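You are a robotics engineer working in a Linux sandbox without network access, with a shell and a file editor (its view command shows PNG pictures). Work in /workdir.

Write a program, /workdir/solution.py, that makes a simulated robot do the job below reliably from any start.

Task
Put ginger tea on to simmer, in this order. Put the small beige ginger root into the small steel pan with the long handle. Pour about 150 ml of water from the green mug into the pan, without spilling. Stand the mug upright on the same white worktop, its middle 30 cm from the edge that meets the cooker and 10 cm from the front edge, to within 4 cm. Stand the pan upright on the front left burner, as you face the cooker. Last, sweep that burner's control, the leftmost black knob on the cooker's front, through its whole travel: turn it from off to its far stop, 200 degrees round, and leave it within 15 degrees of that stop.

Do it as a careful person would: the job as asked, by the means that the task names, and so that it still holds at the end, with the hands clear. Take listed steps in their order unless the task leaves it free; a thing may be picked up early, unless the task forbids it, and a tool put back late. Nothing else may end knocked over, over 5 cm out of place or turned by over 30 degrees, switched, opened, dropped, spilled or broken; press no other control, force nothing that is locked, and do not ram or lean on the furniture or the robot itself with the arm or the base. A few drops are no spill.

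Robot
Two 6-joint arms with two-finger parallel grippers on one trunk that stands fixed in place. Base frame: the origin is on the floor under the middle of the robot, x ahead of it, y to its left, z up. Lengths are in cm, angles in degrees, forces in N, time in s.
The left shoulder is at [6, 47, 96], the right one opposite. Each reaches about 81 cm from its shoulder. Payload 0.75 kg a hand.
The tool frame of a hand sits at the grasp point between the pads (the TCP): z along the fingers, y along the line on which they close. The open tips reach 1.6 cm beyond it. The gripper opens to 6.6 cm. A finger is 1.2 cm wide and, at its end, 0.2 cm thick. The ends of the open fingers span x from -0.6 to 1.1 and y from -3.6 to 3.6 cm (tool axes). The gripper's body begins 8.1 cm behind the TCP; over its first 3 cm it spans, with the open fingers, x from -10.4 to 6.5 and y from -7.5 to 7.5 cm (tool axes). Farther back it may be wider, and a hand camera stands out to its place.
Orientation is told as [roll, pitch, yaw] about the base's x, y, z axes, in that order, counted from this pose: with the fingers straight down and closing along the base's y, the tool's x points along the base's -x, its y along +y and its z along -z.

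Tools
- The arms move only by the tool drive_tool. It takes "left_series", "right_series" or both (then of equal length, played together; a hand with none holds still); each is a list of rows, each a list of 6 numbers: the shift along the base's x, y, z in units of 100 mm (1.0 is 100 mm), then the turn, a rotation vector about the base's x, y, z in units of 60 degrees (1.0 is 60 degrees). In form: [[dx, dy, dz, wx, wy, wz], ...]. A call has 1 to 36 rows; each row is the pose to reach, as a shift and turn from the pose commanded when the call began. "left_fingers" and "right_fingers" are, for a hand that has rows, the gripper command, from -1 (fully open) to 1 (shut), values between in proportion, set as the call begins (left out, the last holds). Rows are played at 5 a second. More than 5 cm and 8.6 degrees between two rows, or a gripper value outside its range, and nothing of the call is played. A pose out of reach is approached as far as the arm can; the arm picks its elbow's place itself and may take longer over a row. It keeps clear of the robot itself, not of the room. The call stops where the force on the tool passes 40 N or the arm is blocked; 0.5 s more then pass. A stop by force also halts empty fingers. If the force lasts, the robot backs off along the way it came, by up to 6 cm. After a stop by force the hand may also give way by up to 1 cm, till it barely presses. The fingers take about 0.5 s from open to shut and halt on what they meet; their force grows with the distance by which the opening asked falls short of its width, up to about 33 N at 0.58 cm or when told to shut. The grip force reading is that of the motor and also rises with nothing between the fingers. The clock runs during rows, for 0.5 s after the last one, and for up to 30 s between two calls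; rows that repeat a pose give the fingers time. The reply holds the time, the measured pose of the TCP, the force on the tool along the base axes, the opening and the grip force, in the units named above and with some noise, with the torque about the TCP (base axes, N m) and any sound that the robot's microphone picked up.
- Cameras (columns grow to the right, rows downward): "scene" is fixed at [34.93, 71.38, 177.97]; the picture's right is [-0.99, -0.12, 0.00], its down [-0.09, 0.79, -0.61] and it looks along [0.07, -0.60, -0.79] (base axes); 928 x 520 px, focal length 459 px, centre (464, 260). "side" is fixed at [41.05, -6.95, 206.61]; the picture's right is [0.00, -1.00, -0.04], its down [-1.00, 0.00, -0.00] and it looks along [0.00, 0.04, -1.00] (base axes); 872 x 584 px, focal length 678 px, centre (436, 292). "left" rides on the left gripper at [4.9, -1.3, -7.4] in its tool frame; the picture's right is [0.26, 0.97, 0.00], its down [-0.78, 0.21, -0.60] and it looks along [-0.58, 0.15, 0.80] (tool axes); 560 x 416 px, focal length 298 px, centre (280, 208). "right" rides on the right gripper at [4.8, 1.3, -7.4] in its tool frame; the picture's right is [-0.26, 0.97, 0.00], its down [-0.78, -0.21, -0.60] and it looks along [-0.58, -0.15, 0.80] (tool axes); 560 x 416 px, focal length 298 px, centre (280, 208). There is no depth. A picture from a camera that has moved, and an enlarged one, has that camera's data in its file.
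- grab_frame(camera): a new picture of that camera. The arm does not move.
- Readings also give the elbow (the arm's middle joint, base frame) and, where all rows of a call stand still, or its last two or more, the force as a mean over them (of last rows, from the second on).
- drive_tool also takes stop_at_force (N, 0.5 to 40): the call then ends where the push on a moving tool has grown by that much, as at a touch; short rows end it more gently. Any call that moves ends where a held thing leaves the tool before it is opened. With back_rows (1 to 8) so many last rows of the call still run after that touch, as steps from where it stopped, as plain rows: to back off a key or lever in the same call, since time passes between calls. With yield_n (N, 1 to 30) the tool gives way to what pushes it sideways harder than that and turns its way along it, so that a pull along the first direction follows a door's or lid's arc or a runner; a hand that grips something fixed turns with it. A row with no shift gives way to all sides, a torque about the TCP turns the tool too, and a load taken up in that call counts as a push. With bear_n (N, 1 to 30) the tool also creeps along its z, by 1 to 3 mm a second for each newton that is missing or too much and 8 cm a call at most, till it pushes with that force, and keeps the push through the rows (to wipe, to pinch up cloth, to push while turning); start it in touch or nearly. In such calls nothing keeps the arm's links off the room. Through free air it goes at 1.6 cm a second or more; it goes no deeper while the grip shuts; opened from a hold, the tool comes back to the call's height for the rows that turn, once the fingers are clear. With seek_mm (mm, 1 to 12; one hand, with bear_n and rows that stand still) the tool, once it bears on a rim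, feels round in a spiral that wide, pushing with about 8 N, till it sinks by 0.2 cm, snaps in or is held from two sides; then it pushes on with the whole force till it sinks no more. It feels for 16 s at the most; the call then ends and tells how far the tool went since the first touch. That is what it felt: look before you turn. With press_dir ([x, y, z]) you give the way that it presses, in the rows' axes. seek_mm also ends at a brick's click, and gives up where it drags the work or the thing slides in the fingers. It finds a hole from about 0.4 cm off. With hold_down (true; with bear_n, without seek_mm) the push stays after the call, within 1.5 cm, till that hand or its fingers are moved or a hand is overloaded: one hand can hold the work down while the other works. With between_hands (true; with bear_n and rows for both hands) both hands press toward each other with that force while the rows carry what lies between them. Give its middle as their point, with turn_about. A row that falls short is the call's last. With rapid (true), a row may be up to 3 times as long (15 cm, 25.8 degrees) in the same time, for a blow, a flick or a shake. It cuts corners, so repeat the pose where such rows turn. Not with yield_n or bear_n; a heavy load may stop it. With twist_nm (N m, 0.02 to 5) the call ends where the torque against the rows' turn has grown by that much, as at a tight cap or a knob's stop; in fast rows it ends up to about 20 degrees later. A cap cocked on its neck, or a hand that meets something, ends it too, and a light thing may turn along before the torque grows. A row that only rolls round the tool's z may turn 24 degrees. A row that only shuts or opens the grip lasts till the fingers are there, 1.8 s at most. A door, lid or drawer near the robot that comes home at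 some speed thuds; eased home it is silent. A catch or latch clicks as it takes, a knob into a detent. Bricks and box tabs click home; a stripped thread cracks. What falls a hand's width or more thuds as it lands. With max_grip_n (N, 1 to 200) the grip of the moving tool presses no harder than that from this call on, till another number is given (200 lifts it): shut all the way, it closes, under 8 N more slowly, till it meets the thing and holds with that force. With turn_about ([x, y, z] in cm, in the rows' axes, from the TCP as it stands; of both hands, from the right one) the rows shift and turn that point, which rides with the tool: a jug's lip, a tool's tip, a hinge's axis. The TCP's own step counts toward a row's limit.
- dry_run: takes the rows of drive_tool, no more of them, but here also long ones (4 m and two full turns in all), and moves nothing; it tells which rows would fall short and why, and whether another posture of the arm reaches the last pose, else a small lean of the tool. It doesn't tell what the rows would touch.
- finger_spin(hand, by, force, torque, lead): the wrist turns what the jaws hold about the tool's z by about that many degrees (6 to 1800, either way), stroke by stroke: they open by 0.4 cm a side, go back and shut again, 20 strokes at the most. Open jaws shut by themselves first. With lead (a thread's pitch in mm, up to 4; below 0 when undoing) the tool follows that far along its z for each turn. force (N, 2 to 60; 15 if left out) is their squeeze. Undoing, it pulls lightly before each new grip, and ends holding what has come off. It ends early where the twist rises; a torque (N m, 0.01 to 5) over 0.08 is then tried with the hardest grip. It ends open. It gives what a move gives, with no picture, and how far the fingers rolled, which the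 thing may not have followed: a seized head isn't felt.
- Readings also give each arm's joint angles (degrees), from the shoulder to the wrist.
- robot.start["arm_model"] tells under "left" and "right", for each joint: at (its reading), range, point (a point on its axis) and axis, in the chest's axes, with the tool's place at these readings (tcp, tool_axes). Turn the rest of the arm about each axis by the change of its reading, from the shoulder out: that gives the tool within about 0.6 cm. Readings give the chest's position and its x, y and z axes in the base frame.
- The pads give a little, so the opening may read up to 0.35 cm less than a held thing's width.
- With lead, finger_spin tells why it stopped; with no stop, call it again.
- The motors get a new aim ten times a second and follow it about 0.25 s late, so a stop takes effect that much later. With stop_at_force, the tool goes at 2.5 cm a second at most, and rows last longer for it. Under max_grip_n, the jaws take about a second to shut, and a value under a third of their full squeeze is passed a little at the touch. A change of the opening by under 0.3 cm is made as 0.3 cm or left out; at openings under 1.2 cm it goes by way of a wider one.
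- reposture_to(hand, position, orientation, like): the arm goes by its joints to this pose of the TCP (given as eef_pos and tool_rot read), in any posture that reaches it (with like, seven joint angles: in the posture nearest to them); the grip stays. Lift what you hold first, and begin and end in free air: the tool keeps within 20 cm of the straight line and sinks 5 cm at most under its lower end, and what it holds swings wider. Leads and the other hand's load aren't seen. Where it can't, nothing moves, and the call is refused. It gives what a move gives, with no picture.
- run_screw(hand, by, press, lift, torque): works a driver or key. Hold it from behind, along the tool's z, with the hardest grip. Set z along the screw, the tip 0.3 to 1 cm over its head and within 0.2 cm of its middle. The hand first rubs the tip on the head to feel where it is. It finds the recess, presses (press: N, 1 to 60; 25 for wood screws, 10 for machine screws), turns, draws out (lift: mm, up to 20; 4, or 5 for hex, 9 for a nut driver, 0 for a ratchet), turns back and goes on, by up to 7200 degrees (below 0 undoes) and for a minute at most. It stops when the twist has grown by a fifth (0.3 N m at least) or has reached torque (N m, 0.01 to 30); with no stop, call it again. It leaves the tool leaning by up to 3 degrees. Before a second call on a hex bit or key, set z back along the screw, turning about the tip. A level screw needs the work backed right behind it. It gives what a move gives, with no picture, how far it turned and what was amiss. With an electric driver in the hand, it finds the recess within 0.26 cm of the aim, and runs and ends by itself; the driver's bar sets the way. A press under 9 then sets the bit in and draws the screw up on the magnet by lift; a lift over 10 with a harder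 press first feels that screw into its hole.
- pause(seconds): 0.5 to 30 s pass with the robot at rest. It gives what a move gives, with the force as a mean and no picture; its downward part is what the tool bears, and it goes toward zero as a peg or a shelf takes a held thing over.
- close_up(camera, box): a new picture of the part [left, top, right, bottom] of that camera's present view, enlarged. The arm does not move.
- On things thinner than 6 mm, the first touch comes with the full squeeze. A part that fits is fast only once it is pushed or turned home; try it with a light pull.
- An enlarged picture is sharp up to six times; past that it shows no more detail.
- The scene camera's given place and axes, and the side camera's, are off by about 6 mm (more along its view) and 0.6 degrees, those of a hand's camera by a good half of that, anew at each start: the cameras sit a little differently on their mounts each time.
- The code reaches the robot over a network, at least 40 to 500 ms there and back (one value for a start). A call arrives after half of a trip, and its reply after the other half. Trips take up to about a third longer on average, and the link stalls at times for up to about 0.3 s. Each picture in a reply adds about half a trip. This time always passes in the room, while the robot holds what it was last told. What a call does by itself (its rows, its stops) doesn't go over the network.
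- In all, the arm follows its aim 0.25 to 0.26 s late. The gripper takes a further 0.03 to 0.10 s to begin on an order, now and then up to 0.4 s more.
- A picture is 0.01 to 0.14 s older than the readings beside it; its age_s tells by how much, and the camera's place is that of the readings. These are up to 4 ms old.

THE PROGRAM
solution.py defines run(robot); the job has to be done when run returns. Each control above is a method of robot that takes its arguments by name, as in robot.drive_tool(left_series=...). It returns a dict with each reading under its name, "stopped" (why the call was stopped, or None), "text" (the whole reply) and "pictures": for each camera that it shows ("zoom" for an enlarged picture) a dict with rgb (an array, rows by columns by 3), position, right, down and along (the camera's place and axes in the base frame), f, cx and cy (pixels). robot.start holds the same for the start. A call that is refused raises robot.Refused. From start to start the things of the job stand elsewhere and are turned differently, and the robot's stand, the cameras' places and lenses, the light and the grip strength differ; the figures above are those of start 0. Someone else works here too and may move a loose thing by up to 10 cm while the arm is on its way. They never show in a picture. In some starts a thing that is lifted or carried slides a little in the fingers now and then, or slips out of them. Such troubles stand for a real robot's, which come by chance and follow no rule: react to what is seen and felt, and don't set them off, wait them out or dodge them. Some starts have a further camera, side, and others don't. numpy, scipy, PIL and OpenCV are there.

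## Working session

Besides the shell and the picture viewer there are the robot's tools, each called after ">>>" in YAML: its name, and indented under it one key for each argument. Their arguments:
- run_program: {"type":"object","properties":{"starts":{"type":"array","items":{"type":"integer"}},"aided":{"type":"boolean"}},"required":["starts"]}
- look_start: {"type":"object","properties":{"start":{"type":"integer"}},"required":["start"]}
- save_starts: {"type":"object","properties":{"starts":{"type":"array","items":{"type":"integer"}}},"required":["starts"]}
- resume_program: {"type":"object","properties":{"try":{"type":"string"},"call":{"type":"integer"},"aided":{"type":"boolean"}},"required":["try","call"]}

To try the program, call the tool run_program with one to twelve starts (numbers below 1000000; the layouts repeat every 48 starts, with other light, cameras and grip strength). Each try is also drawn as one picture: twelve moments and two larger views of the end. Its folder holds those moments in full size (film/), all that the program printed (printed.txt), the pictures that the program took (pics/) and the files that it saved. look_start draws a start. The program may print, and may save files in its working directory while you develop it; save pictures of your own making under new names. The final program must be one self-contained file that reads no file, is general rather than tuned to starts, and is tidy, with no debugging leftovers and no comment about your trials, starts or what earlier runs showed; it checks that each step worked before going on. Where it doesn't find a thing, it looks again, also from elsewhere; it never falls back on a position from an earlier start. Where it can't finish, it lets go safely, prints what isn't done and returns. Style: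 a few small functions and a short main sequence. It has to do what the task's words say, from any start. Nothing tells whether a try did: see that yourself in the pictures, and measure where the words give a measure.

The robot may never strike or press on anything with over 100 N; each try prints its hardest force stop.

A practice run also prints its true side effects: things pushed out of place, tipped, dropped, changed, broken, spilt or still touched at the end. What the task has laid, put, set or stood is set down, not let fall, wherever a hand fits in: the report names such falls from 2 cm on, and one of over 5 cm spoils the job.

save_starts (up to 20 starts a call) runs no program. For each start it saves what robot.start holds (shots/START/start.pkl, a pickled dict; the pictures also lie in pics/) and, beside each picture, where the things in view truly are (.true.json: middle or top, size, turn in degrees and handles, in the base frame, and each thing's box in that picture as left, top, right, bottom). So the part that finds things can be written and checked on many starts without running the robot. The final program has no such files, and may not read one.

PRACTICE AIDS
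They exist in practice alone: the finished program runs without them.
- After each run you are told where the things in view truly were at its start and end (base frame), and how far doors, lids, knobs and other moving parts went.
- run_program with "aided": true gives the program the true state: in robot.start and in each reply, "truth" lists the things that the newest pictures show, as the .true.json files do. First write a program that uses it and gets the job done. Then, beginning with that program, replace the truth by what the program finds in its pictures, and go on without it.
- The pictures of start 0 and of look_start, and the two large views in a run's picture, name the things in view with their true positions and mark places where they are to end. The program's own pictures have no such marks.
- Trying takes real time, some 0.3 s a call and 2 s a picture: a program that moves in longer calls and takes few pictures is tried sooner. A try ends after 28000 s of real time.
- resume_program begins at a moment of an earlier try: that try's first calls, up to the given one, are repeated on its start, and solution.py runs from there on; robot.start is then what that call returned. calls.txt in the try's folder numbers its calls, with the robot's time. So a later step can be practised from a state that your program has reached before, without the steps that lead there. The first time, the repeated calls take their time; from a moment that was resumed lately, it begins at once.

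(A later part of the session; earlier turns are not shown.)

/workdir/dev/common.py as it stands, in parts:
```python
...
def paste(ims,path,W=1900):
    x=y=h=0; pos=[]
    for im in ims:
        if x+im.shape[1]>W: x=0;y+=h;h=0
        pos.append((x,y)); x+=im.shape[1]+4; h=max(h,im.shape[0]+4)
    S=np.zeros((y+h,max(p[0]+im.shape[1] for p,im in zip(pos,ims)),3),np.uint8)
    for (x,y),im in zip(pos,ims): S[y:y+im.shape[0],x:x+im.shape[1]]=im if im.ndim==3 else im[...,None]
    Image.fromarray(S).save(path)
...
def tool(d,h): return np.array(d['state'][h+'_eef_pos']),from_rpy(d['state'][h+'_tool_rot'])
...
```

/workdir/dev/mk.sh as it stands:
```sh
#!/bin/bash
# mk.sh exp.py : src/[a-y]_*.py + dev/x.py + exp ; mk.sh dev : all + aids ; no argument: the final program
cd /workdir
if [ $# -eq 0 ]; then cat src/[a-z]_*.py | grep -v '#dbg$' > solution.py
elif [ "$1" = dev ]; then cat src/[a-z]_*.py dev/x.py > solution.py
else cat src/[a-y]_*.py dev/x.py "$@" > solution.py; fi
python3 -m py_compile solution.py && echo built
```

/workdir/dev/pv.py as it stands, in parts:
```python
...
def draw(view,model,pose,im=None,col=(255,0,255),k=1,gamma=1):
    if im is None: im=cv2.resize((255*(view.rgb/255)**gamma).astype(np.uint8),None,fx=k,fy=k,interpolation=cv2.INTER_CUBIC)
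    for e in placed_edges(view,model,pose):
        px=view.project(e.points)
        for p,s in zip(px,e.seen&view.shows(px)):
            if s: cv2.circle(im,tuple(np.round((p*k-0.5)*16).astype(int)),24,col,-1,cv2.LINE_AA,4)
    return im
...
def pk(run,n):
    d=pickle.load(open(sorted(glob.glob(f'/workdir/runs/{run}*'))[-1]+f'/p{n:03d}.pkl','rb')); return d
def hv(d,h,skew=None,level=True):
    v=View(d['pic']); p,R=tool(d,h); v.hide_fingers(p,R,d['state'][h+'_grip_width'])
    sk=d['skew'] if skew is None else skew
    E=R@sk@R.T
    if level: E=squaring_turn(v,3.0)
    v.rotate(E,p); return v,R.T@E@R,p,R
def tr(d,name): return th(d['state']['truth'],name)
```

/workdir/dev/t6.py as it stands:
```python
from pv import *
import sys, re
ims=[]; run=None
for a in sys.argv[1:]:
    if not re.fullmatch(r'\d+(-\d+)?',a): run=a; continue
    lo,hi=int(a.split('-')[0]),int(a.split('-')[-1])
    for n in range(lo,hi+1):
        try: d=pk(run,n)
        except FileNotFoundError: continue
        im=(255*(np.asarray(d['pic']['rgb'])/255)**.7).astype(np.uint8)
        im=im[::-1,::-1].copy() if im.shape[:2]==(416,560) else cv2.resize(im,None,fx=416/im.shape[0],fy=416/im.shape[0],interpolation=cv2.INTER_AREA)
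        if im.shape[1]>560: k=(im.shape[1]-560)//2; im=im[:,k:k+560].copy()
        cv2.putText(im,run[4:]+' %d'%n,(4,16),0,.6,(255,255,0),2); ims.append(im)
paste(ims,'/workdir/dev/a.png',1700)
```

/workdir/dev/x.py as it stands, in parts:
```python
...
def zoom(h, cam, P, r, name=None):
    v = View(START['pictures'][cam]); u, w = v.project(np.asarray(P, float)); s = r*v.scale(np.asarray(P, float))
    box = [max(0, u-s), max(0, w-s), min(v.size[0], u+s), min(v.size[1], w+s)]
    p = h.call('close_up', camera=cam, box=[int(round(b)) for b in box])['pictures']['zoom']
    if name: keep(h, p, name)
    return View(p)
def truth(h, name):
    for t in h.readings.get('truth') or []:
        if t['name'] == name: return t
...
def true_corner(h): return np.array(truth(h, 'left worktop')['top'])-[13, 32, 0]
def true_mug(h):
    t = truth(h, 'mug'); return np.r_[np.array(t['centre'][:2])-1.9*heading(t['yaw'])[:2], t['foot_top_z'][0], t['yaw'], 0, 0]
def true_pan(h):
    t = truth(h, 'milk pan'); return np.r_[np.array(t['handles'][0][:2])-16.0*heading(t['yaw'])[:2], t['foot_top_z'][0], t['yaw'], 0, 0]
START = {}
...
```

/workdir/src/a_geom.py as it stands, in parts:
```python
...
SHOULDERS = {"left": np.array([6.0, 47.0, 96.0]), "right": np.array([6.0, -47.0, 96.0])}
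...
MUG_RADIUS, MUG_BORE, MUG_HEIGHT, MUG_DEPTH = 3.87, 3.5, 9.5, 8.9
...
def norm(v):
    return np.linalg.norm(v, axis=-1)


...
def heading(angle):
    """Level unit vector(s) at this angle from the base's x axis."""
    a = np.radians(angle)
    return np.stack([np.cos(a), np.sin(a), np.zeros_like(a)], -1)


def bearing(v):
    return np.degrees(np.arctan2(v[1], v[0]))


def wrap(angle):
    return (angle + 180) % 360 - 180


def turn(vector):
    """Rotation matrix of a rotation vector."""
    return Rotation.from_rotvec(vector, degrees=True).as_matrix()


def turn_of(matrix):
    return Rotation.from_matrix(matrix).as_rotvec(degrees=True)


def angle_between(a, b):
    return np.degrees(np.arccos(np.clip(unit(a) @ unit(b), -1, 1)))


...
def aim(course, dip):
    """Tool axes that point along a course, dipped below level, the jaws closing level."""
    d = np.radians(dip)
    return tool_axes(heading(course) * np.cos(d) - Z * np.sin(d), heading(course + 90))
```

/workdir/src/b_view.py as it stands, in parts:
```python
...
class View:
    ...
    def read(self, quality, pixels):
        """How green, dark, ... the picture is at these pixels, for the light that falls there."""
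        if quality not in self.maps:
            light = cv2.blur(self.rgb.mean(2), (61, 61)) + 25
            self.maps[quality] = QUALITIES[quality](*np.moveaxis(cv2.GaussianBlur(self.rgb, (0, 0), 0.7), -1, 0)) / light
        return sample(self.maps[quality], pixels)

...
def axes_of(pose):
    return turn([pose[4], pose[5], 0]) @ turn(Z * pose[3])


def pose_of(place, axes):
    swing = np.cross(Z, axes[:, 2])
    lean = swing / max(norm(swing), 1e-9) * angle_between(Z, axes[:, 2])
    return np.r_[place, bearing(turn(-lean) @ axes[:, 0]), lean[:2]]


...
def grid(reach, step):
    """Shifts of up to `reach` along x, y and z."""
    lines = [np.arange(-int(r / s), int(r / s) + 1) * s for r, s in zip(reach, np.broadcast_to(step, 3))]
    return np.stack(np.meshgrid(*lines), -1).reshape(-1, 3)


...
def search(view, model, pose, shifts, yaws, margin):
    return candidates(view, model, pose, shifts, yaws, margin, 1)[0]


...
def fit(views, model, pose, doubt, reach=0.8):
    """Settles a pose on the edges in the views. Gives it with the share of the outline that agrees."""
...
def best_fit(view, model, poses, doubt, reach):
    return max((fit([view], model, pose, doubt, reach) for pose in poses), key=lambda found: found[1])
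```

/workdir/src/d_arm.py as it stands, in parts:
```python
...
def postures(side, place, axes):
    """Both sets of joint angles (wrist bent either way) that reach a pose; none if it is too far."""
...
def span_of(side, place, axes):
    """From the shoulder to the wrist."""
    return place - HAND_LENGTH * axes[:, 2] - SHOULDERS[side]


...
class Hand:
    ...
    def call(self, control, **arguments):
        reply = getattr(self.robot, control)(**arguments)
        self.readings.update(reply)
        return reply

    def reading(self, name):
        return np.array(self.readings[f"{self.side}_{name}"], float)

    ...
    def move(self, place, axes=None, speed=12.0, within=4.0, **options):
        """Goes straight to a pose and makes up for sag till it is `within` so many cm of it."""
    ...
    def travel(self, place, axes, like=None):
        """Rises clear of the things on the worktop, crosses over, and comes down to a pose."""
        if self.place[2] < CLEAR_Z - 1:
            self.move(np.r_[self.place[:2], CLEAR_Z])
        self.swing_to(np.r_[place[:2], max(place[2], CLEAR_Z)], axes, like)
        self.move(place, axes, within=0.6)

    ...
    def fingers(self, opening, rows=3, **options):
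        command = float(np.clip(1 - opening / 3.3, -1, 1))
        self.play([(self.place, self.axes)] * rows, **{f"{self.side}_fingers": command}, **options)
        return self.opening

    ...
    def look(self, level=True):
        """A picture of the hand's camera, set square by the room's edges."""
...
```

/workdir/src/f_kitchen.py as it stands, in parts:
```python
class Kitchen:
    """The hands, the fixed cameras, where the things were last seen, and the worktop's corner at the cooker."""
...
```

View /workdir/dev/a.png

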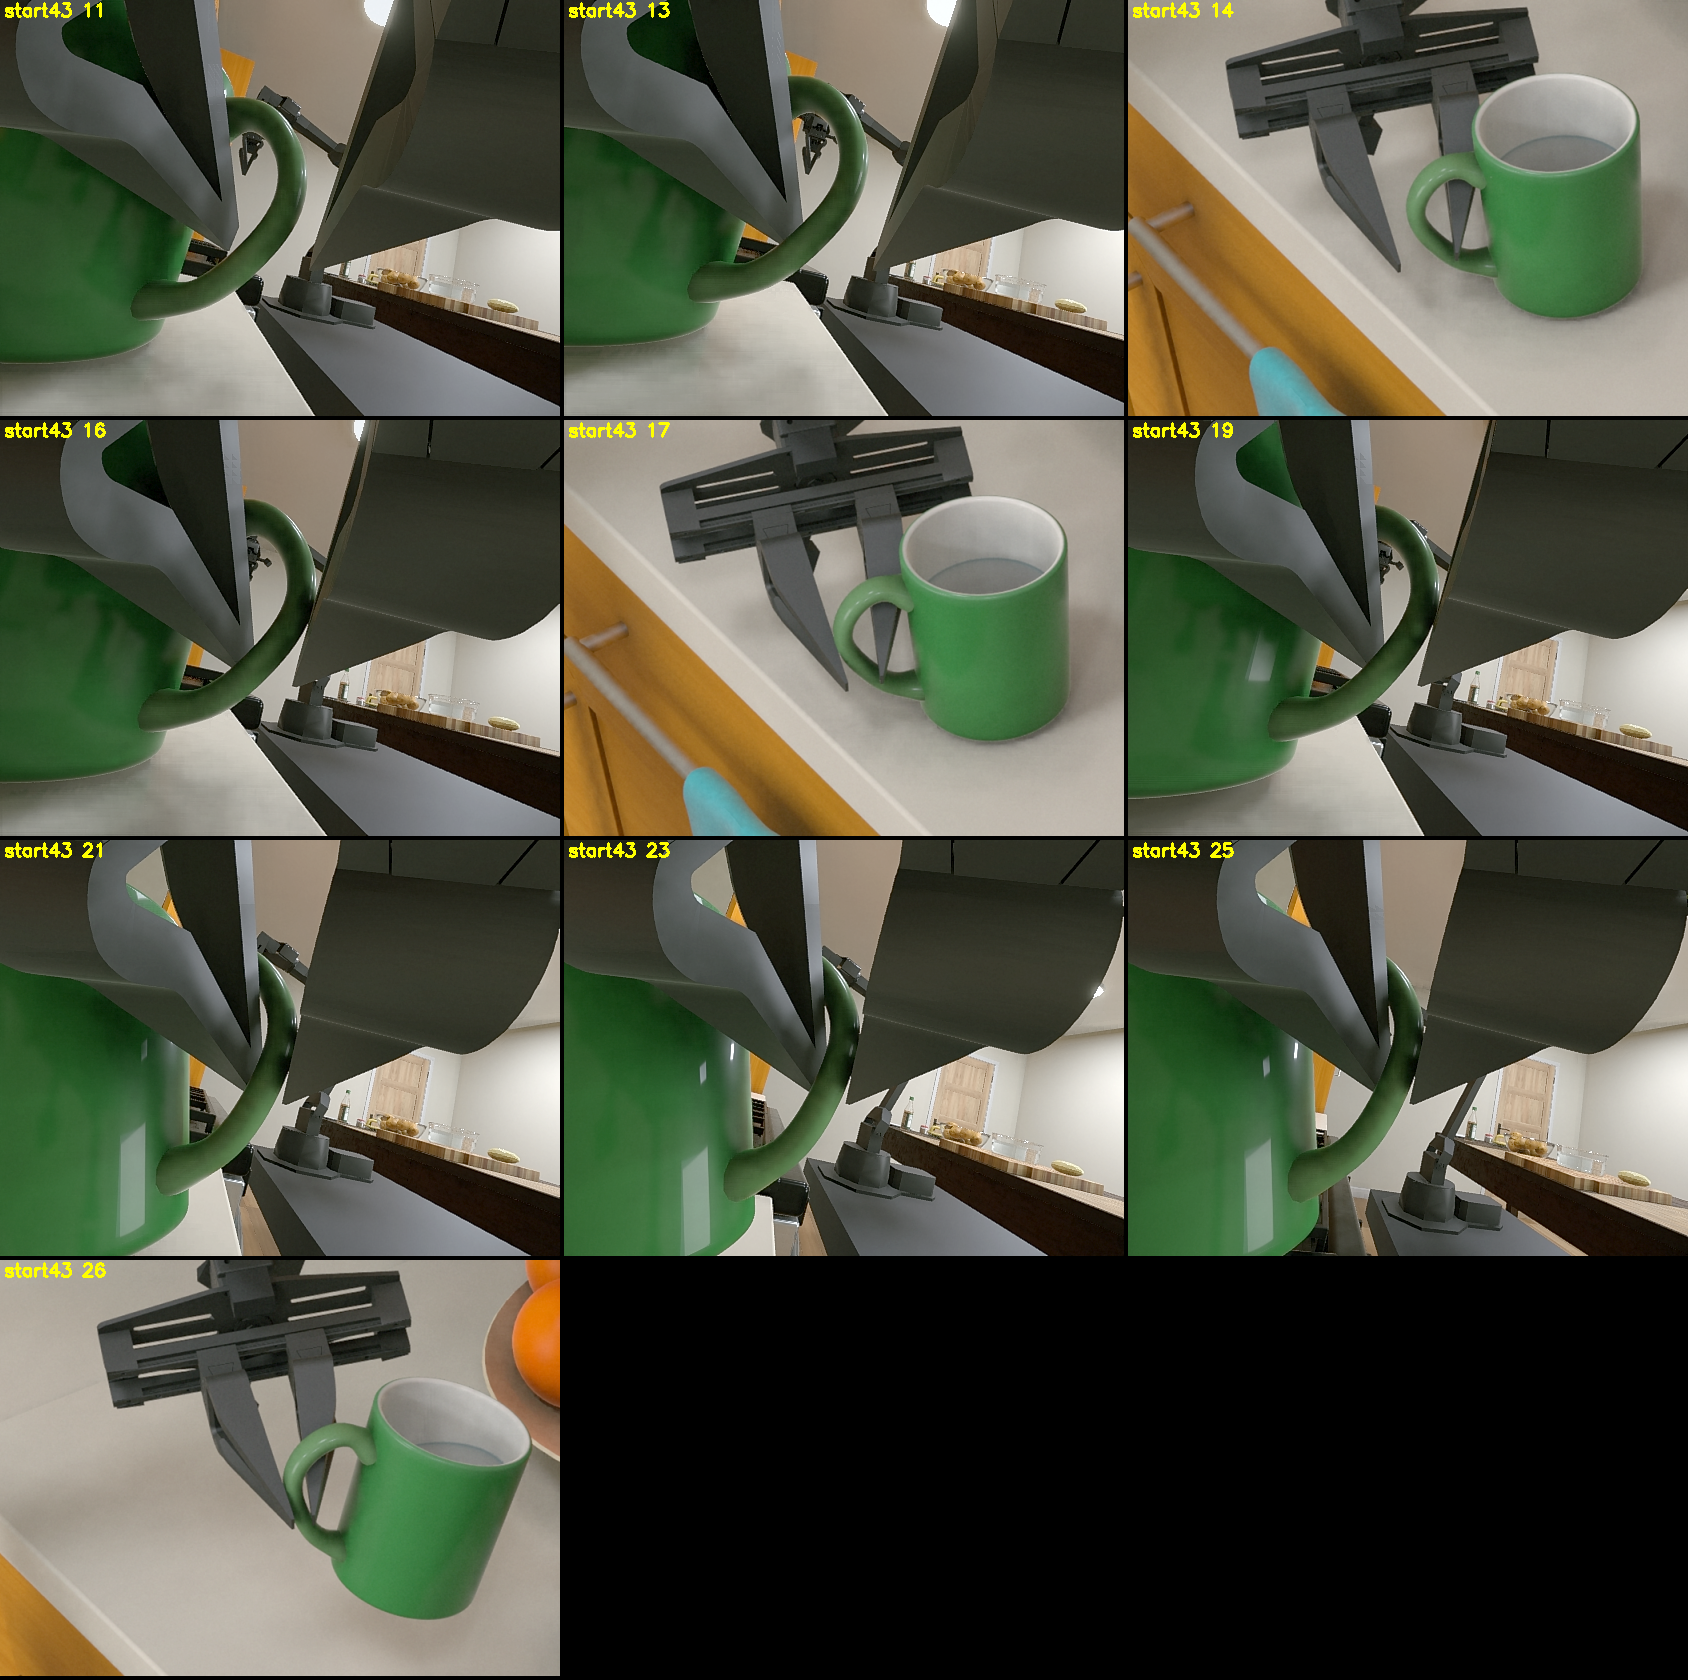

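```bash
cd /workdir
cat > dev/e17.py <<'E'


def resumed(robot):
    robot.start.setdefault('pictures', {})
    K = Kitchen(robot); K.cameras = ['scene']
    r = K.left.call('grab_frame', camera='scene'); START['pictures'] = dict(r['pictures'])
    K.corner = true_corner(K.left); K.poses['pan'] = true_pan(K.left); K.poses['mug'] = true_mug(K.left)
    return K
DIP, OBL, DEPTH, ROLL = 22, 8, 2.8, 17
def loop_grip(mug, back):
    axes = turn(heading(mug[3] + 90) * ROLL) @ aim(mug[3] + 90 + OBL, DIP)
    return mug[:3] + 7.05 * heading(mug[3]) + 5.0 * Z + (DEPTH - back) * axes[:, 2], axes
def st(h, tag):
    h.call('grab_frame', camera='left'); t = truth(h, 'mug')
    print(tag, h.readings['t'], h.place, h.opening, round(float(h.reading('gripper_force'))), h.reading('wrist_force').round(), t and ((np.array(t['centre']) - h.place) @ h.axes, t['tilt'], t['yaw'], t['foot_top_z'][0]))
def run(robot):
    K = resumed(robot); h = K.left; mug = K.poses['mug']
    h.look()
    h.travel(*loop_grip(mug, 10))
    for back in (6, None):
        view = h.look(level=False)
        mug = search(view, mug_body, mug, grid((2, 2, 2), 0.4), [0], 0.4)
        mug, score = fit([view], mug_model, mug, [2, 2, 2, 2, 0, 0], 0.6)
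        print('near', mug[:4], round(score, 2), h.reading('joint angles'))
        if back: h.move(*loop_grip(mug, back), speed=5, within=0.3, left_fingers=1 - 2.7 / 3.3)
    h.move(*loop_grip(mug, 3), speed=3, within=0.3); st(h, 'in 3')
    h.move(*loop_grip(mug, 0), speed=3, left_fingers=1 - 1.9 / 3.3); st(h, 'in 0')
    zoom(h, 'scene', h.place, 10)
    h.fingers(0, rows=8, max_grip_n=200); st(h, 'shut')
    p0, a0 = h.place, h.axes
    for dz in (3, 6, 12):
        h.move(p0 + dz * Z, a0, speed=5); st(h, 'up')
    zoom(h, 'scene', h.place, 10)
    for more in (0.6, 0.6, 1.2):
        h.fingers(h.opening + more, rows=2); st(h, 'slack')
        h.fingers(0, rows=3); st(h, 'shut')
    zoom(h, 'scene', h.place, 10)
E
dev/mk.sh dev/e17.py
```

```text
built
```

>>> resume_program:
  try: "031_start43"
  call: 36
  aided: true

```text
start 43: the program ran to its end; ended at 79 s after 36 calls; force stops 0; side effects: mug is still touched; picture: runs/037_start43/film.png
truly, at the start (base frame, cm): ginger root middle [33.3, 4.2, 92.4], turned -112.0 degrees; milk pan middle [51.9, 6.9, 96.3], turned -125.0 degrees; mug middle [38.4, 17.9, 96.1], turned 150.0 degrees; left worktop top [44.0, 28.0, 91.4], turned -90.0 degrees; front left ring top [46.5, -21.5, 94.6], turned -90.0 degrees; front left knob middle [26.8, -17.9, 85.3], turned to 0.0 degrees (shut 0.0, open 200.0); back right knob middle [26.8, -55.0, 85.3], turned to 0.0 degrees (shut 0.0, open 200.0); burner cap middle [46.5, -62.5, 92.7], turned -90.0 degrees; back left knob middle [26.8, -29.0, 85.3], turned to 0.0 degrees (shut 0.0, open 200.0); front right knob middle [26.8, -66.1, 85.3], turned to 0.0 degrees (shut 0.0, open 200.0); right hob grate middle [58.2, -59.6, 92.7], turned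 -90.0 degrees; burner cap middle [46.5, -21.5, 92.7], turned -90.0 degrees; left hob grate middle [58.2, -24.4, 92.7], turned -90.0 degrees; pink gerbera middle [71.2, 3.6, 115.6], turned -90.0 degrees; apple middle [65.5, 20.2, 97.5], turned -104.0 degrees; pink gerbera middle [71.4, 8.8, 115.3], turned -90.0 degrees
truly, at the end (base frame, cm): ginger root middle [55.6, 13.4, 92.9], turned -33.0 degrees; milk pan middle [51.9, 6.9, 96.3], turned -125.0 degrees; mug middle [38.3, 14.5, 108.0], turned 149.0 degrees; left worktop top [44.0, 28.0, 91.4], turned -90.0 degrees; front left ring top [46.5, -21.5, 94.6], turned -90.0 degrees; front left knob middle [26.8, -17.9, 85.3], turned to 0.0 degrees (shut 0.0, open 200.0); back right knob middle [26.8, -55.0, 85.3], turned to 0.0 degrees (shut 0.0, open 200.0); burner cap middle [46.5, -62.5, 92.7], turned -90.0 degrees; apple middle [65.5, 20.2, 97.5], turned -104.0 degrees; back left knob middle [26.8, -29.0, 85.3], turned to 0.0 degrees (shut 0.0, open 200.0); front right knob middle [26.8, -66.1, 85.3], turned to 0.0 degrees (shut 0.0, open 200.0); right hob grate middle [58.2, -59.6, 92.7], turned -90.0 degrees; orange middle [64.9, 34.8, 98.0], turned -54.0 degrees; orange middle [68.3, 27.4, 98.3], turned -51.0 degrees; utensil drawer middle [52.4, 28.4, 77.4], slid to 0.0 (shut 0.0, open 40.0); burner cap middle [46.5, -21.5, 92.7], turned -90.0 degrees
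truly, parts that move: front left knob turns from 0 (shut) to 200 (open) degrees: 0 at the start, 0 to 0 on the way, 0 at the end; back right knob turns from 0 (shut) to 200 (open) degrees: 0 at the start, 0 to 0 on the way, 0 at the end; back left knob turns from 0 (shut) to 200 (open) degrees: 0 at the start, 0 to 0 on the way, 0 at the end; front right knob turns from 0 (shut) to 200 (open) degrees: 0 at the start, 0 to 0 on the way, 0 at the end; utensil drawer slides from 0 (shut) to 400 (open) mm: 0 at the start, 0 to 0 on the way, 0 at the end
near [ 40.87  17.3   92.27 150.15] 0.44 [   3.1   12.1    0.   117.3   66.5   88.5 -150.5]
near [ 40.76  17.16  92.19 150.61] 0.46 [   8.1   12.8    0.   116.9   69.5   84.4 -149. ]
in 3 59.8 [34.68 20.74 97.2 ] 2.69 0 [2. 1. 6.] (array([1.78, 3.97, 2.05]), 0, 150.0, 91.4)
in 0 61.6 [33.83 18.13 96.31] 1.85 0 [2. 3. 6.] (array([1.52, 4.18, 0.14]), 0, 163.0, 91.4)
shut 64.3 [33.8  18.05 96.37] 0.88 34 [-5.  4.  6.] (array([1.59, 4.29, 0.11]), 1, 163.0, 91.4)
up 65.8 [33.98 18.   97.81] 0.7 33 [  2.  -2. -11.] (array([2.01, 4.28, 0.54]), 10, 161.0, 91.0)
up 67.8 [ 33.77  18.13 101.6 ] 0.7 33 [  2.  -1. -15.] (array([2.11, 4.26, 0.56]), 11, 160.0, 94.6)
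up 70.0 [ 34.21  17.86 108.27] 0.7 33 [  4.  -1. -14.] (array([2.11, 4.29, 0.57]), 9, 161.0, 101.8)
slack 71.3 [ 34.1   17.87 108.47] 1.54 7 [  3.  -2. -12.] (array([3.58, 3.5 , 0.43]), 23, 172.0, 99.1)
shut 72.8 [ 34.1   17.87 108.61] 0.84 33 [ 6. -2. -4.] (array([2.39, 4.35, 0.38]), 15, 167.0, 101.8)
slack 74.1 [ 34.09  17.88 108.69] 1.82 16 [ 9. -1. -2.] (array([3.39, 3.63, 1.78]), 17, 158.0, 99.6)
shut 75.5 [ 34.09  17.87 108.73] 0.94 33 [ 8. -3. -2.] (array([2.12, 4.51, 1.69]), 15, 154.0, 102.0)
slack 76.8 [ 34.08  17.88 108.75] 2.34 6 [ 7. -3. -8.] (array([3.76, 3.2 , 2.46]), 21, 154.0, 98.6)
shut 78.3 [ 34.08  17.87 108.87] 0.98 33 [ 7. -2. -1.] (array([1.78, 4.61, 2.34]), 21, 149.0, 101.6)
```

```bash
cd /workdir/dev && python3 t6.py 037_start43 12-14 22-27 35-36
```

```text
(no output)
```

View /workdir/dev/a.png

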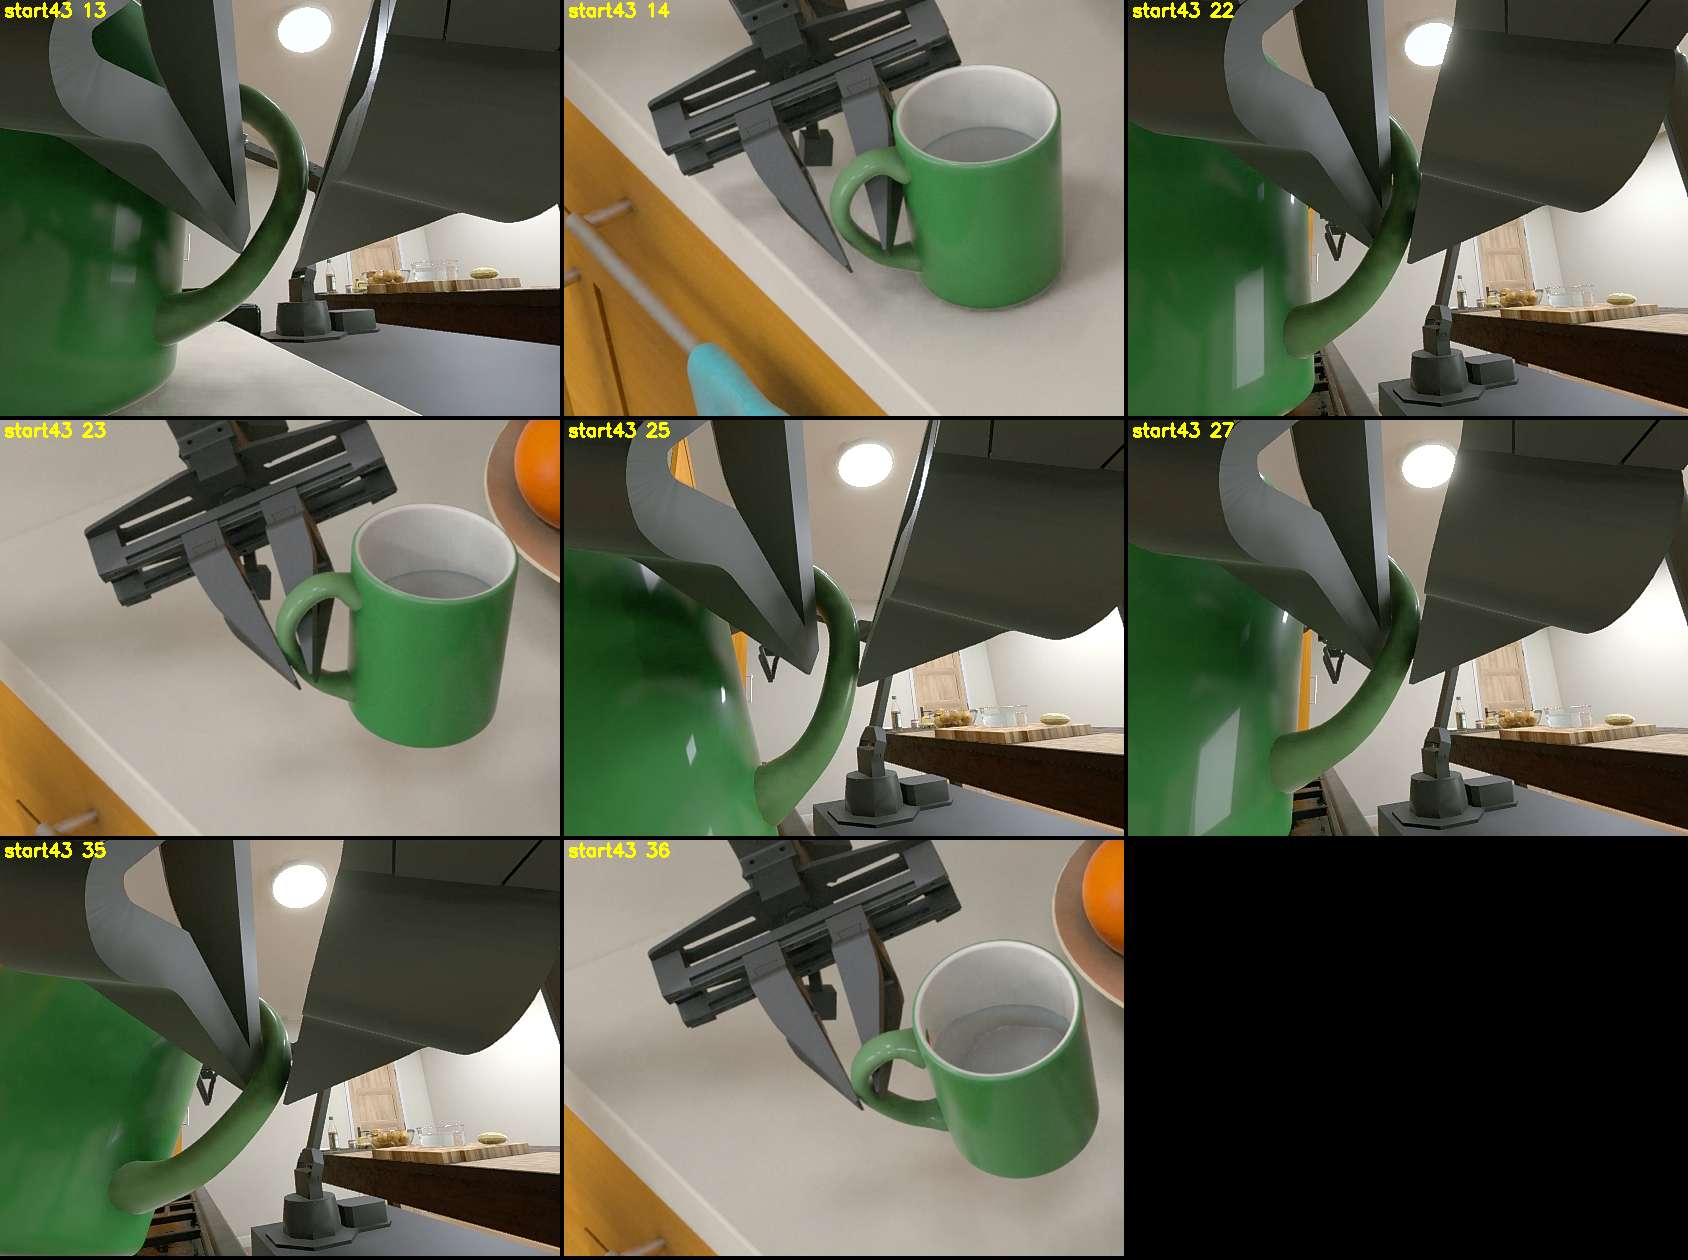

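```bash
cd /workdir/dev && cat > t20.py <<'E'
from pv import *
ims=[]
d=pk('037',8); v,sk,p,R=hv(d,'left',level=False); A=R@d['skew']
mug=np.r_[40.76,17.16,92.19,150.61,0,0]
hold=None
for n in (13,16,18,20,22,25,27,29,31,33,35):
    try: d=pk('037',n)
    except FileNotFoundError: continue
    if d['cam']!='left': continue
    v,sk,p,R=hv(d,'left',level=False); A=R@d['skew']; t=tr(d,'mug')
    if hold is None:
        m=np.r_[p+A@[1.52,4.18,.14]-1.9*heading(163)-4.75*Z+[.6,.15,.8],163,0,0]
    else: m=pose_of(p+A@hold[0],A@hold[1])
    starts=[pose_of(p+turn(a)@(m[:3]-p)+s,turn(a)@axes_of(m)) for a in (0*X,10*A[:,2],-10*A[:,2],10*A[:,1],-10*A[:,1]) for s in (0*X,A[:,2],-Z)]
    m,s=best_fit(v,mug_model,starts,[1,1,1,8,8,8],0.7)
    hold=A.T@(m[:3]-p),A.T@axes_of(m)
    print(n,round(s,2),m,'tilt',norm(m[4:]).round(1),t['tilt'],t['yaw'],'centre',(m[:3]+axes_of(m)@[1.9,0,4.75]-np.array(t['centre'])),'hold',hold[0],turn_of(hold[1]))
    ims.append(draw(v,mug_model,m,gamma=.7)[::-1,::-1].copy())
paste(ims[:9],'/workdir/dev/a.png',1700)
E
python3 t20.py
```

```text
13 0.37 [ 40.35  15.8   92.09 159.97  -9.04   1.62] tilt 9.2 0 163.0 centre [0.59 0.29 0.63] hold [5.73 5.41 1.9 ] [  82.28 -102.09  -64.99]
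16 0.3 [ 40.62  15.98  91.98 161.17  -2.24   0.48] tilt 2.3 1 163.0 centre [ 0.66 -0.02  0.51] hold [6.14 5.45 1.61] [ 75.89 -98.5  -70.8 ]
18 0.28 [ 40.15  16.43  92.6  158.23   0.44   6.84] tilt 6.8 10 161.0 centre [0.56 0.6  0.63] hold [6.51 4.78 1.55] [ 77.3  -99.52 -76.64]
20 0.28 [ 39.82  15.9   96.17 155.23   1.43   7.85] tilt 8.0 11 160.0 centre [ 0.56 -0.03  0.53] hold [6.54 4.82 2.25] [ 79.27 -99.4  -79.2 ]
22 0.27 [ 40.46  15.62 103.09 154.78   1.62   5.45] tilt 5.7 9 161.0 centre [ 0.5  -0.01  0.5 ] hold [6.6  4.75 2.19] [ 78.77 -98.29 -80.95]
25 0.26 [ 40.14  14.93 102.46 152.2  -12.37   7.96] tilt 14.7 23 172.0 centre [ 0.61 -0.16  0.89] hold [7.15 4.52 3.12] [  90.69 -106.74  -69.12]
27 0.19 [ 40.93  16.18 103.55 155.79  -1.72   2.1 ] tilt 2.7 15 167.0 centre [0.58 0.6  0.64] hold [6.87 5.07 1.47] [ 80.26 -97.53 -75.65]
29 0.3 [ 39.89  14.07 102.57 150.68 -10.36   6.35] tilt 12.2 17 158.0 centre [0.55 0.16 1.03] hold [6.97 4.56 4.02] [  91.3  -103.22  -71.41]
31 0.22 [ 41.14  13.5  104.39 147.7  -12.35  -5.05] tilt 13.3 15 154.0 centre [0.64 0.29 0.95] hold [5.77 6.4  3.66] [ 96.57 -90.73 -65.32]
33 0.26 [ 40.38  14.44 102.22 152.9  -11.84   2.15] tilt 12.0 21 154.0 centre [1.06 0.97 1.15] hold [7.63 4.73 3.71] [  90.42 -101.19  -66.82]
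35 0.14 [ 40.93  12.8  104.43 147.59 -11.25  -3.34] tilt 11.7 21 149.0 centre [0.76 0.22 0.79] hold [5.68 6.38 4.4 ] [ 95.76 -92.3  -67.7 ]
```

```bash
cd /workdir/dev && cat > t21.py <<'E'
from pv import *
hold=np.array([6.6,4.75,1.8]),turn([78,-99,-79])
def bring(place,axes): tool=axes@hold[1].T; return place-tool@hold[0],tool
def pose(pan,tilt,phi,psi,rise=0,short=0.5):
    b=bearing(pan[:3]-SHOULDERS['left']); d=heading(b+phi)
    lean=turn(np.cross(Z,d)*tilt)
    aside=4.75*np.sin(np.radians(max(tilt,30)))+.7
    edge=pan[:3]-aside*d-short*heading(b+phi-90)+(6.9+.8+rise)*Z
    return bring(edge-MUG_RADIUS*(lean@d),lean@turn(Z*(b+phi+180+psi)))
for C in ((41,-9),(31,-19),(31,1),(31,6)):
    pan=np.r_[C[0]+25.5,C[1]+16.8,91.4,-125,0,0]
    print(C)
    for phi,psi in ((90,0),(75,0),(60,0),(90,-15),(105,-15),(105,-30),(90,-30),(120,-30),(120,-45)):
        out=[]
        for t,r in ((0,4),(25,2),(35,0),(55,0),(73,0)):
            p,a=pose(pan,t,phi,psi,r); s=norm(span_of('left',p,a)); o=postures('left',p,a)
            q=max(o,key=lambda q:q[5]) if o else None
            out.append('%4.1f %s'%(s,' '.join('%4d'%x for x in q[4:]) if o else ' '*14))
        print('%4d%4d'%(phi,psi),' | '.join(out),' dip %d'%(angle_between(Z,a[:,2])-90))
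E
python3 t21.py
```

```text
(41, -9)
  90   0 59.5  -46   38   25 | 59.1  -22   32   26 | 58.4  -12   27   26 | 58.1   15   24   18 | 57.6   44   24    6  dip 15
  75   0 54.7  -33   15   11 | 56.2   17   22  -16 | 56.3   32   24  -21 | 57.7   48   34  -17 | 58.7   60   42  -10  dip 15
  60   0 51.4   55   14  -82 | 55.0   52   33  -55 | 55.9   56   39  -50 | 58.8   59   52  -30 | 61.2                 dip 15
  90 -15 56.4  -27   18    5 | 55.7   21   13  -20 | 55.0   54   11  -44 | 54.6   89   17  -60 | 54.2  110   24  -64  dip 1
 105 -15 61.2                | 58.8  -35   25   38 | 57.4  -39   15   52 | 55.8  -54    3   86 | 54.2  168    9 -120  dip 1
 105 -30 58.0  -21   22   -1 | 55.5   35    4  -36 | 54.3  137    8 -129 | 53.0  156   20 -130 | 51.8  165   33 -122  dip -11
  90 -30 54.7   39   17  -66 | 53.9   87   22  -91 | 53.2  104   27  -99 | 52.8  121   35  -98 | 52.3  134   42  -93  dip -11
 120 -30 62.6                | 58.8  -53   20   54 | 57.1  -88   14   98 | 55.1 -140   19  168 | 53.3 -155   32 -160  dip -11
 120 -45 59.5  -15   27   -7 | 55.7  173    4 -176 | 54.2  174   16 -170 | 52.9  179   34 -159 | 52.2 -174   49 -149  dip -24
(31, -19)
  90   0 58.1  -52   35   32 | 57.6  -26   28   31 | 56.9  -15   23   29 | 56.6   17   21   16 | 56.1   50   21    0  dip 15
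  75   0 53.2  -40   13   18 | 54.7   19   20  -17 | 54.8   35   22  -25 | 56.2   52   32  -22 | 57.2   64   40  -16  dip 15
  60   0 50.0   61   13  -89 | 53.5   55   32  -59 | 54.4   59   37  -54 | 57.3   62   51  -35 | 59.8   66   61  -16  dip 15
  90 -15 54.9  -33   16   11 | 54.2   25   10  -24 | 53.5   65   10  -55 | 53.1   97   17  -69 | 52.6  115   25  -69  dip 1
 105 -15 59.7  -45   38   24 | 57.4  -42   21   46 | 55.9  -49   13   63 | 54.3 -103    3  134 | 52.6  171   11 -123  dip 1
 105 -30 56.6  -26   18    3 | 54.0   74    2  -74 | 52.7  148   10 -140 | 51.4  158   23 -133 | 50.3  166   35 -123  dip -11
  90 -30 53.3   44   15  -71 | 52.4   92   22  -97 | 51.6  109   27 -104 | 51.2  124   36 -101 | 50.8  136   44  -96  dip -11
 120 -30 61.1                | 57.3  -65   18   67 | 55.6 -101   15  112 | 53.5 -144   22  172 | 51.8 -157   34 -158  dip -11
 120 -45 58.0  -19   22   -2 | 54.2  178    6  178 | 52.7  175   19 -171 | 51.3  179   37 -159 | 50.6 -174   52 -149  dip -24
(31, 1)
  90   0 47.4  -79   32   66 | 46.8  -58   18   65 | 45.9  -50   11   66 | 45.6   43    7  -10 | 44.9   91   17  -43  dip 15
  75   0 42.4  -93   13   74 | 43.9   33    7  -32 | 43.8   64   12  -55 | 45.2   75   26  -48 | 46.1   84   37  -42  dip 15
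  60   0 39.0  109    9 -136 | 42.6   73   26  -79 | 43.4   75   33  -74 | 46.3   76   47  -55 | 48.7   80   57  -42  dip 15
  90 -15 44.0  -88   12   68 | 43.2  145    3 -144 | 42.2  137   11 -127 | 41.8  130   22 -103 | 41.2  133   33  -90  dip 1
 105 -15 48.9  -76   31   62 | 46.4  -89   18   96 | 44.8 -114   14  130 | 43.1 -159   15 -167 | 41.2  178   24 -129  dip 1
 105 -30 45.6  -82   11   62 | 42.8 -178   12  178 | 41.3  171   22 -163 | 39.8  168   35 -143 | 38.4  170   48 -128  dip -11
  90 -30 42.2   99    8 -126 | 41.1  119   25 -126 | 40.1  127   33 -126 | 39.6  134   45 -115 | 39.0  142   55 -106  dip -11
 120 -30 50.2  -74   30   59 | 46.2 -112   22  117 | 44.3 -134   26  148 | 42.0 -153   36 -176 | 40.0 -159   48 -154  dip -11
 120 -45 47.0  -75   10   54 | 42.7 -173   21  170 | 41.0 -178   33 -177 | 39.5 -177   52 -161 | 38.6 -173   68 -149  dip -24
(31, 6)
  90   0 45.5  -82   33   70 | 44.9  -63   18   71 | 43.9  -59   10   75 | 43.5   51    6  -18 | 42.9   96   17  -48  dip 15
  75   0 40.4  -98   14   79 | 41.9   35    6  -33 | 41.7   69   12  -60 | 43.1   78   26  -52 | 44.0   86   38  -45  dip 15
  60   0 37.0  115    9 -142 | 40.6   75   26  -81 | 41.3   77   33  -76 | 44.3   77   47  -58 | 46.6   81   57  -45  dip 15
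  90 -15 42.0  -94   13   75 | 41.2  161    4 -159 | 40.1  143   12 -133 | 39.7  132   23 -106 | 39.0  134   34  -92  dip 1
 105 -15 46.9  -80   32   67 | 44.4  -94   19  101 | 42.7 -118   16  134 | 41.0 -159   16 -167 | 39.0  178   26 -130  dip 1
 105 -30 43.6  -90   12   70 | 40.7 -176   14  176 | 39.1  173   23 -165 | 37.6  169   36 -144 | 36.2  170   49 -129  dip -11
  90 -30 40.1  109    8 -136 | 39.0  122   26 -129 | 37.9  129   34 -128 | 37.4  135   46 -117 | 36.8  142   57 -107  dip -11
 120 -30 48.2  -78   31   64 | 44.1 -115   24  121 | 42.1 -135   27  150 | 39.9 -153   37 -176 | 37.8 -159   50 -153  dip -11
 120 -45 44.9  -85   11   65 | 40.6 -172   23  169 | 38.8 -177   35 -177 | 37.2 -177   54 -162 | 36.3 -173   70 -149  dip -24
```

```bash
cd /workdir && python3 - <<'E'
s=open('dev/e17.py').read()
s=s[:s.index('DIP, OBL')]+'''
def loop_grip(mug, back, r, z, roll, obl, dip=22):
    axes = turn(heading(mug[3] + 90) * roll) @ aim(mug[3] + 90 + obl, dip)
    return mug[:3] + r * heading(mug[3]) + z * Z + (2.8 - back) * axes[:, 2], axes
def tm(h):
    h.call('grab_frame', camera='left'); t = truth(h, 'mug')
    return np.r_[np.array(t['centre']) - 1.9 * heading(t['yaw']) - 4.75 * Z, t['yaw'], 0, 0], t['tilt']
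def run(robot):
    K = resumed(robot); h = K.left; mug = K.poses['mug']
    h.look()
    h.travel(*loop_grip(mug, 10, 7, 5, 17, 8))
    for P, w in (((7.5, 5.0, 17, 8), 2.6), ((7.5, 5.5, 17, 8), 2.6), ((7.6, 5.3, 8, 8), 2.6), ((7.5, 5.3, 17, 0), 2.6), ((7.4, 5.2, 24, 8), 2.6)):
        for back in (6, None):
            view = h.look(level=False)
            mug = search(view, mug_body, mug, grid((2, 2, 2), 0.4), [0], 0.4)
            mug, score = fit([view], mug_model, mug, [2, 2, 2, 4, 0, 0], 0.6)
            if back: h.move(*loop_grip(mug, back, *P), speed=5, within=0.3, left_fingers=1 - 2.9 / 3.3)
        off = mug - tm(h)[0]; off[3] = wrap(off[3])
        def st(tag):
            m, tilt = tm(h); ear = (m[:3] + off[:3] + 7.0 * heading(m[3]) + 5.2 * Z - h.place) @ h.axes
            return f'{tag} ear {ear} yaw {wrap(m[3] - mug[3] + off[3]):.0f} t{tilt} w{h.opening}'
        h.move(*loop_grip(mug, 3, *P), speed=3, within=0.3); a = st('3:')
        h.move(*loop_grip(mug, 0, *P), speed=3, left_fingers=1 - w / 3.3); b = st('0:')
        h.fingers(0, rows=8, max_grip_n=200); c = st('shut')
        h.fingers(2.2, rows=3)
        h.move(h.place - 7 * h.axes[:, 2], speed=5); d = st('out')
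        print(P, round(score, 2), off[:4], a, '|', b, '|', c, '|', d[d.index('yaw'):])
        mug = tm(h)[0] + off
'''
open('dev/e18.py','w').write(s)
E
dev/mk.sh dev/e18.py
```

```text
built
```

>>> resume_program:
  try: "031_start43"
  call: 36
  aided: true

```text
start 43: the program ran to its end; ended at 138 s after 99 calls; force stops 0; side effects: none; picture: runs/038_start43/film.png
truly, at the start (base frame, cm): ginger root middle [33.3, 4.2, 92.4], turned -112.0 degrees; milk pan middle [51.9, 6.9, 96.3], turned -125.0 degrees; mug middle [38.4, 17.9, 96.1], turned 150.0 degrees; left worktop top [44.0, 28.0, 91.4], turned -90.0 degrees; front left ring top [46.5, -21.5, 94.6], turned -90.0 degrees; front left knob middle [26.8, -17.9, 85.3], turned to 0.0 degrees (shut 0.0, open 200.0); back right knob middle [26.8, -55.0, 85.3], turned to 0.0 degrees (shut 0.0, open 200.0); burner cap middle [46.5, -62.5, 92.7], turned -90.0 degrees; back left knob middle [26.8, -29.0, 85.3], turned to 0.0 degrees (shut 0.0, open 200.0); front right knob middle [26.8, -66.1, 85.3], turned to 0.0 degrees (shut 0.0, open 200.0); right hob grate middle [58.2, -59.6, 92.7], turned -90.0 degrees; burner cap middle [46.5, -21.5, 92.7], turned -90.0 degrees; left hob grate middle [58.2, -24.4, 92.7], turned -90.0 degrees; pink gerbera middle [71.2, 3.6, 115.6], turned -90.0 degrees; apple middle [65.5, 20.2, 97.5], turned -104.0 degrees; pink gerbera middle [71.4, 8.8, 115.3], turned -90.0 degrees
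truly, at the end (base frame, cm): ginger root middle [55.6, 13.4, 92.9], turned -33.0 degrees; milk pan middle [51.9, 6.9, 96.3], turned -125.0 degrees; mug middle [39.1, 10.9, 96.1], turned -127.0 degrees; left worktop top [44.0, 28.0, 91.4], turned -90.0 degrees; front left ring top [46.5, -21.5, 94.6], turned -90.0 degrees; front left knob middle [26.8, -17.9, 85.3], turned to 0.0 degrees (shut 0.0, open 200.0); back right knob middle [26.8, -55.0, 85.3], turned to 0.0 degrees (shut 0.0, open 200.0); burner cap middle [46.5, -62.5, 92.7], turned -90.0 degrees; back left knob middle [26.8, -29.0, 85.3], turned to 0.0 degrees (shut 0.0, open 200.0); wide hand towel middle [30.3, 22.4, 69.5], its own corners [[29.3, 32.5, 60.1], [29.5, 13.6, 59.5], [30.4, 13.1, 58.4], [30.9, 31.8, 58.3]], 8% lying open; front right knob middle [26.8, -66.1, 85.3], turned to 0.0 degrees (shut 0.0, open 200.0); right hob grate middle [58.2, -59.6, 92.7], turned -90.0 degrees; utensil drawer middle [52.4, 28.4, 77.4], slid to 0.0 (shut 0.0, open 40.0); burner cap middle [46.5, -21.5, 92.7], turned -90.0 degrees; apple middle [65.5, 20.2, 97.5], turned -104.0 degrees; orange middle [64.9, 34.8, 98.0], turned -54.0 degrees
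truly, parts that move: front left knob turns from 0 (shut) to 200 (open) degrees: 0 at the start, 0 to 0 on the way, 0 at the end; back right knob turns from 0 (shut) to 200 (open) degrees: 0 at the start, 0 to 0 on the way, 0 at the end; back left knob turns from 0 (shut) to 200 (open) degrees: 0 at the start, 0 to 0 on the way, 0 at the end; front right knob turns from 0 (shut) to 200 (open) degrees: 0 at the start, 0 to 0 on the way, 0 at the end; utensil drawer slides from 0 (shut) to 400 (open) mm: 0 at the start, 0 to 0 on the way, 0 at the end
: 2.9
left_gripper_force: 0.0
l
SHORT t: 122.3
left_eef_pos: [29.65, 18.54, 103.43]
left_tool_rot: [24.9, -65.5, -78.6]
left_wrist_force: [-4.5, 5.9, -0.8]
left_ft_torque: [-0.26, -0.16, -0.12]
left_grip_width: 2.9
left_gripper_force: 0.1
SHORT t: 123.2
left_eef_pos: [29.72, 18.52, 103.29]
left_tool_rot: [24.5, -65.3, -77.9]
left_wrist_force: [-5.4, 6.3, 0.6]
left_ft_torque: [0.13, 0.06, 0.02]
left_grip_width: 2.9
left_gripper_force: 0.1
lef
SHORT t: 124.0
left_eef_pos: [29.74, 18.45, 103.07]
left_tool_rot: [24.4, -65.0, -78.0]
left_wrist_force: [-9.1, 7.3, -0.2]
left_ft_torque: [0.29, 0.23, 0.15]
left_grip_width: 2.9
left_gripper_force: 0.1
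le
SHORT t: 125.2
left_eef_pos: [29.9, 18.38, 103.04]
left_tool_rot: [24.3, -65.0, -77.9]
left_wrist_force: [-7.3, 7.1, -1.0]
left_ft_torque: [0.26, 0.23, 0.14]
left_grip_width: 2.9
left_gripper_force: 0.0
lef
SHORT t: 125.9
left_eef_pos: [30.17, 18.26, 103.12]
left_tool_rot: [24.1, -64.9, -77.3]
left_wrist_force: [-7.1, 8.8, -3.8]
left_ft_torque: [-0.23, -0.15, -0.1]
left_grip_width: 2.9
left_gripper_force: 0.0

SHORT t: 126.7
left_eef_pos: [30.27, 18.22, 102.87]
left_tool_rot: [23.4, -64.6, -76.6]
left_wrist_force: [-8.6, 8.2, -0.9]
left_ft_torque: [0.24, 0.28, 0.16]
left_grip_width: 2.9
left_gripper_force: 0.1
le
SHORT t: 127.5
left_eef_pos: [30.38, 18.14, 102.84]
left_tool_rot: [23.6, -64.6, -76.7]
left_wrist_force: [-7.7, 7.9, 0.2]
left_ft_torque: [0.2, 0.27, 0.13]
left_grip_width: 2.9
left_gripper_force: 0.1
left
SHORT t: 128.6
left_eef_pos: [30.61, 17.69, 102.58]
left_tool_rot: [23.7, -64.1, -77.4]
left_wrist_force: [-8.0, 8.6, -0.2]
left_ft_torque: [0.2, 0.16, 0.12]
left_grip_width: 2.59
left_gripper_force: 0.0
le
SHORT t: 129.6
left_eef_pos: [30.8, 17.27, 102.37]
left_tool_rot: [23.7, -63.9, -77.6]
left_wrist_force: [-7.1, 7.9, -2.9]
left_ft_torque: [-0.28, -0.12, -0.04]
left_grip_width: 2.59
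left_gripper_force: 0.1
SHORT t: 130.4
left_eef_pos: [30.88, 17.18, 102.27]
left_tool_rot: [23.3, -63.7, -77.5]
left_wrist_force: [-7.3, 8.6, -0.5]
left_ft_torque: [0.13, 0.03, 0.06]
left_grip_width: 2.59
left_gripper_force: 0.1
l
SHORT t: 131.3
left_eef_pos: [31.23, 17.12, 102.22]
left_tool_rot: [23.4, -63.7, -77.0]
left_wrist_force: [-6.6, 7.8, 1.6]
left_ft_torque: [0.3, 0.15, 0.06]
left_grip_width: 2.59
left_gripper_force: 0.0
lef
(7.4, 5.2, 24, 8) 0.62 [0.37 0.75 0.54 2.21] 3: ear [ 0.22 -2.43 13.23] yaw 0 t0 w2.9 | 0: ear [-0.   -2.31 11.78] yaw 0 t0 w2.59 | shut ear [ 0.13 -2.18 11.79] yaw 0 t0 w0.0 | yaw 0 t0 w2.2
```

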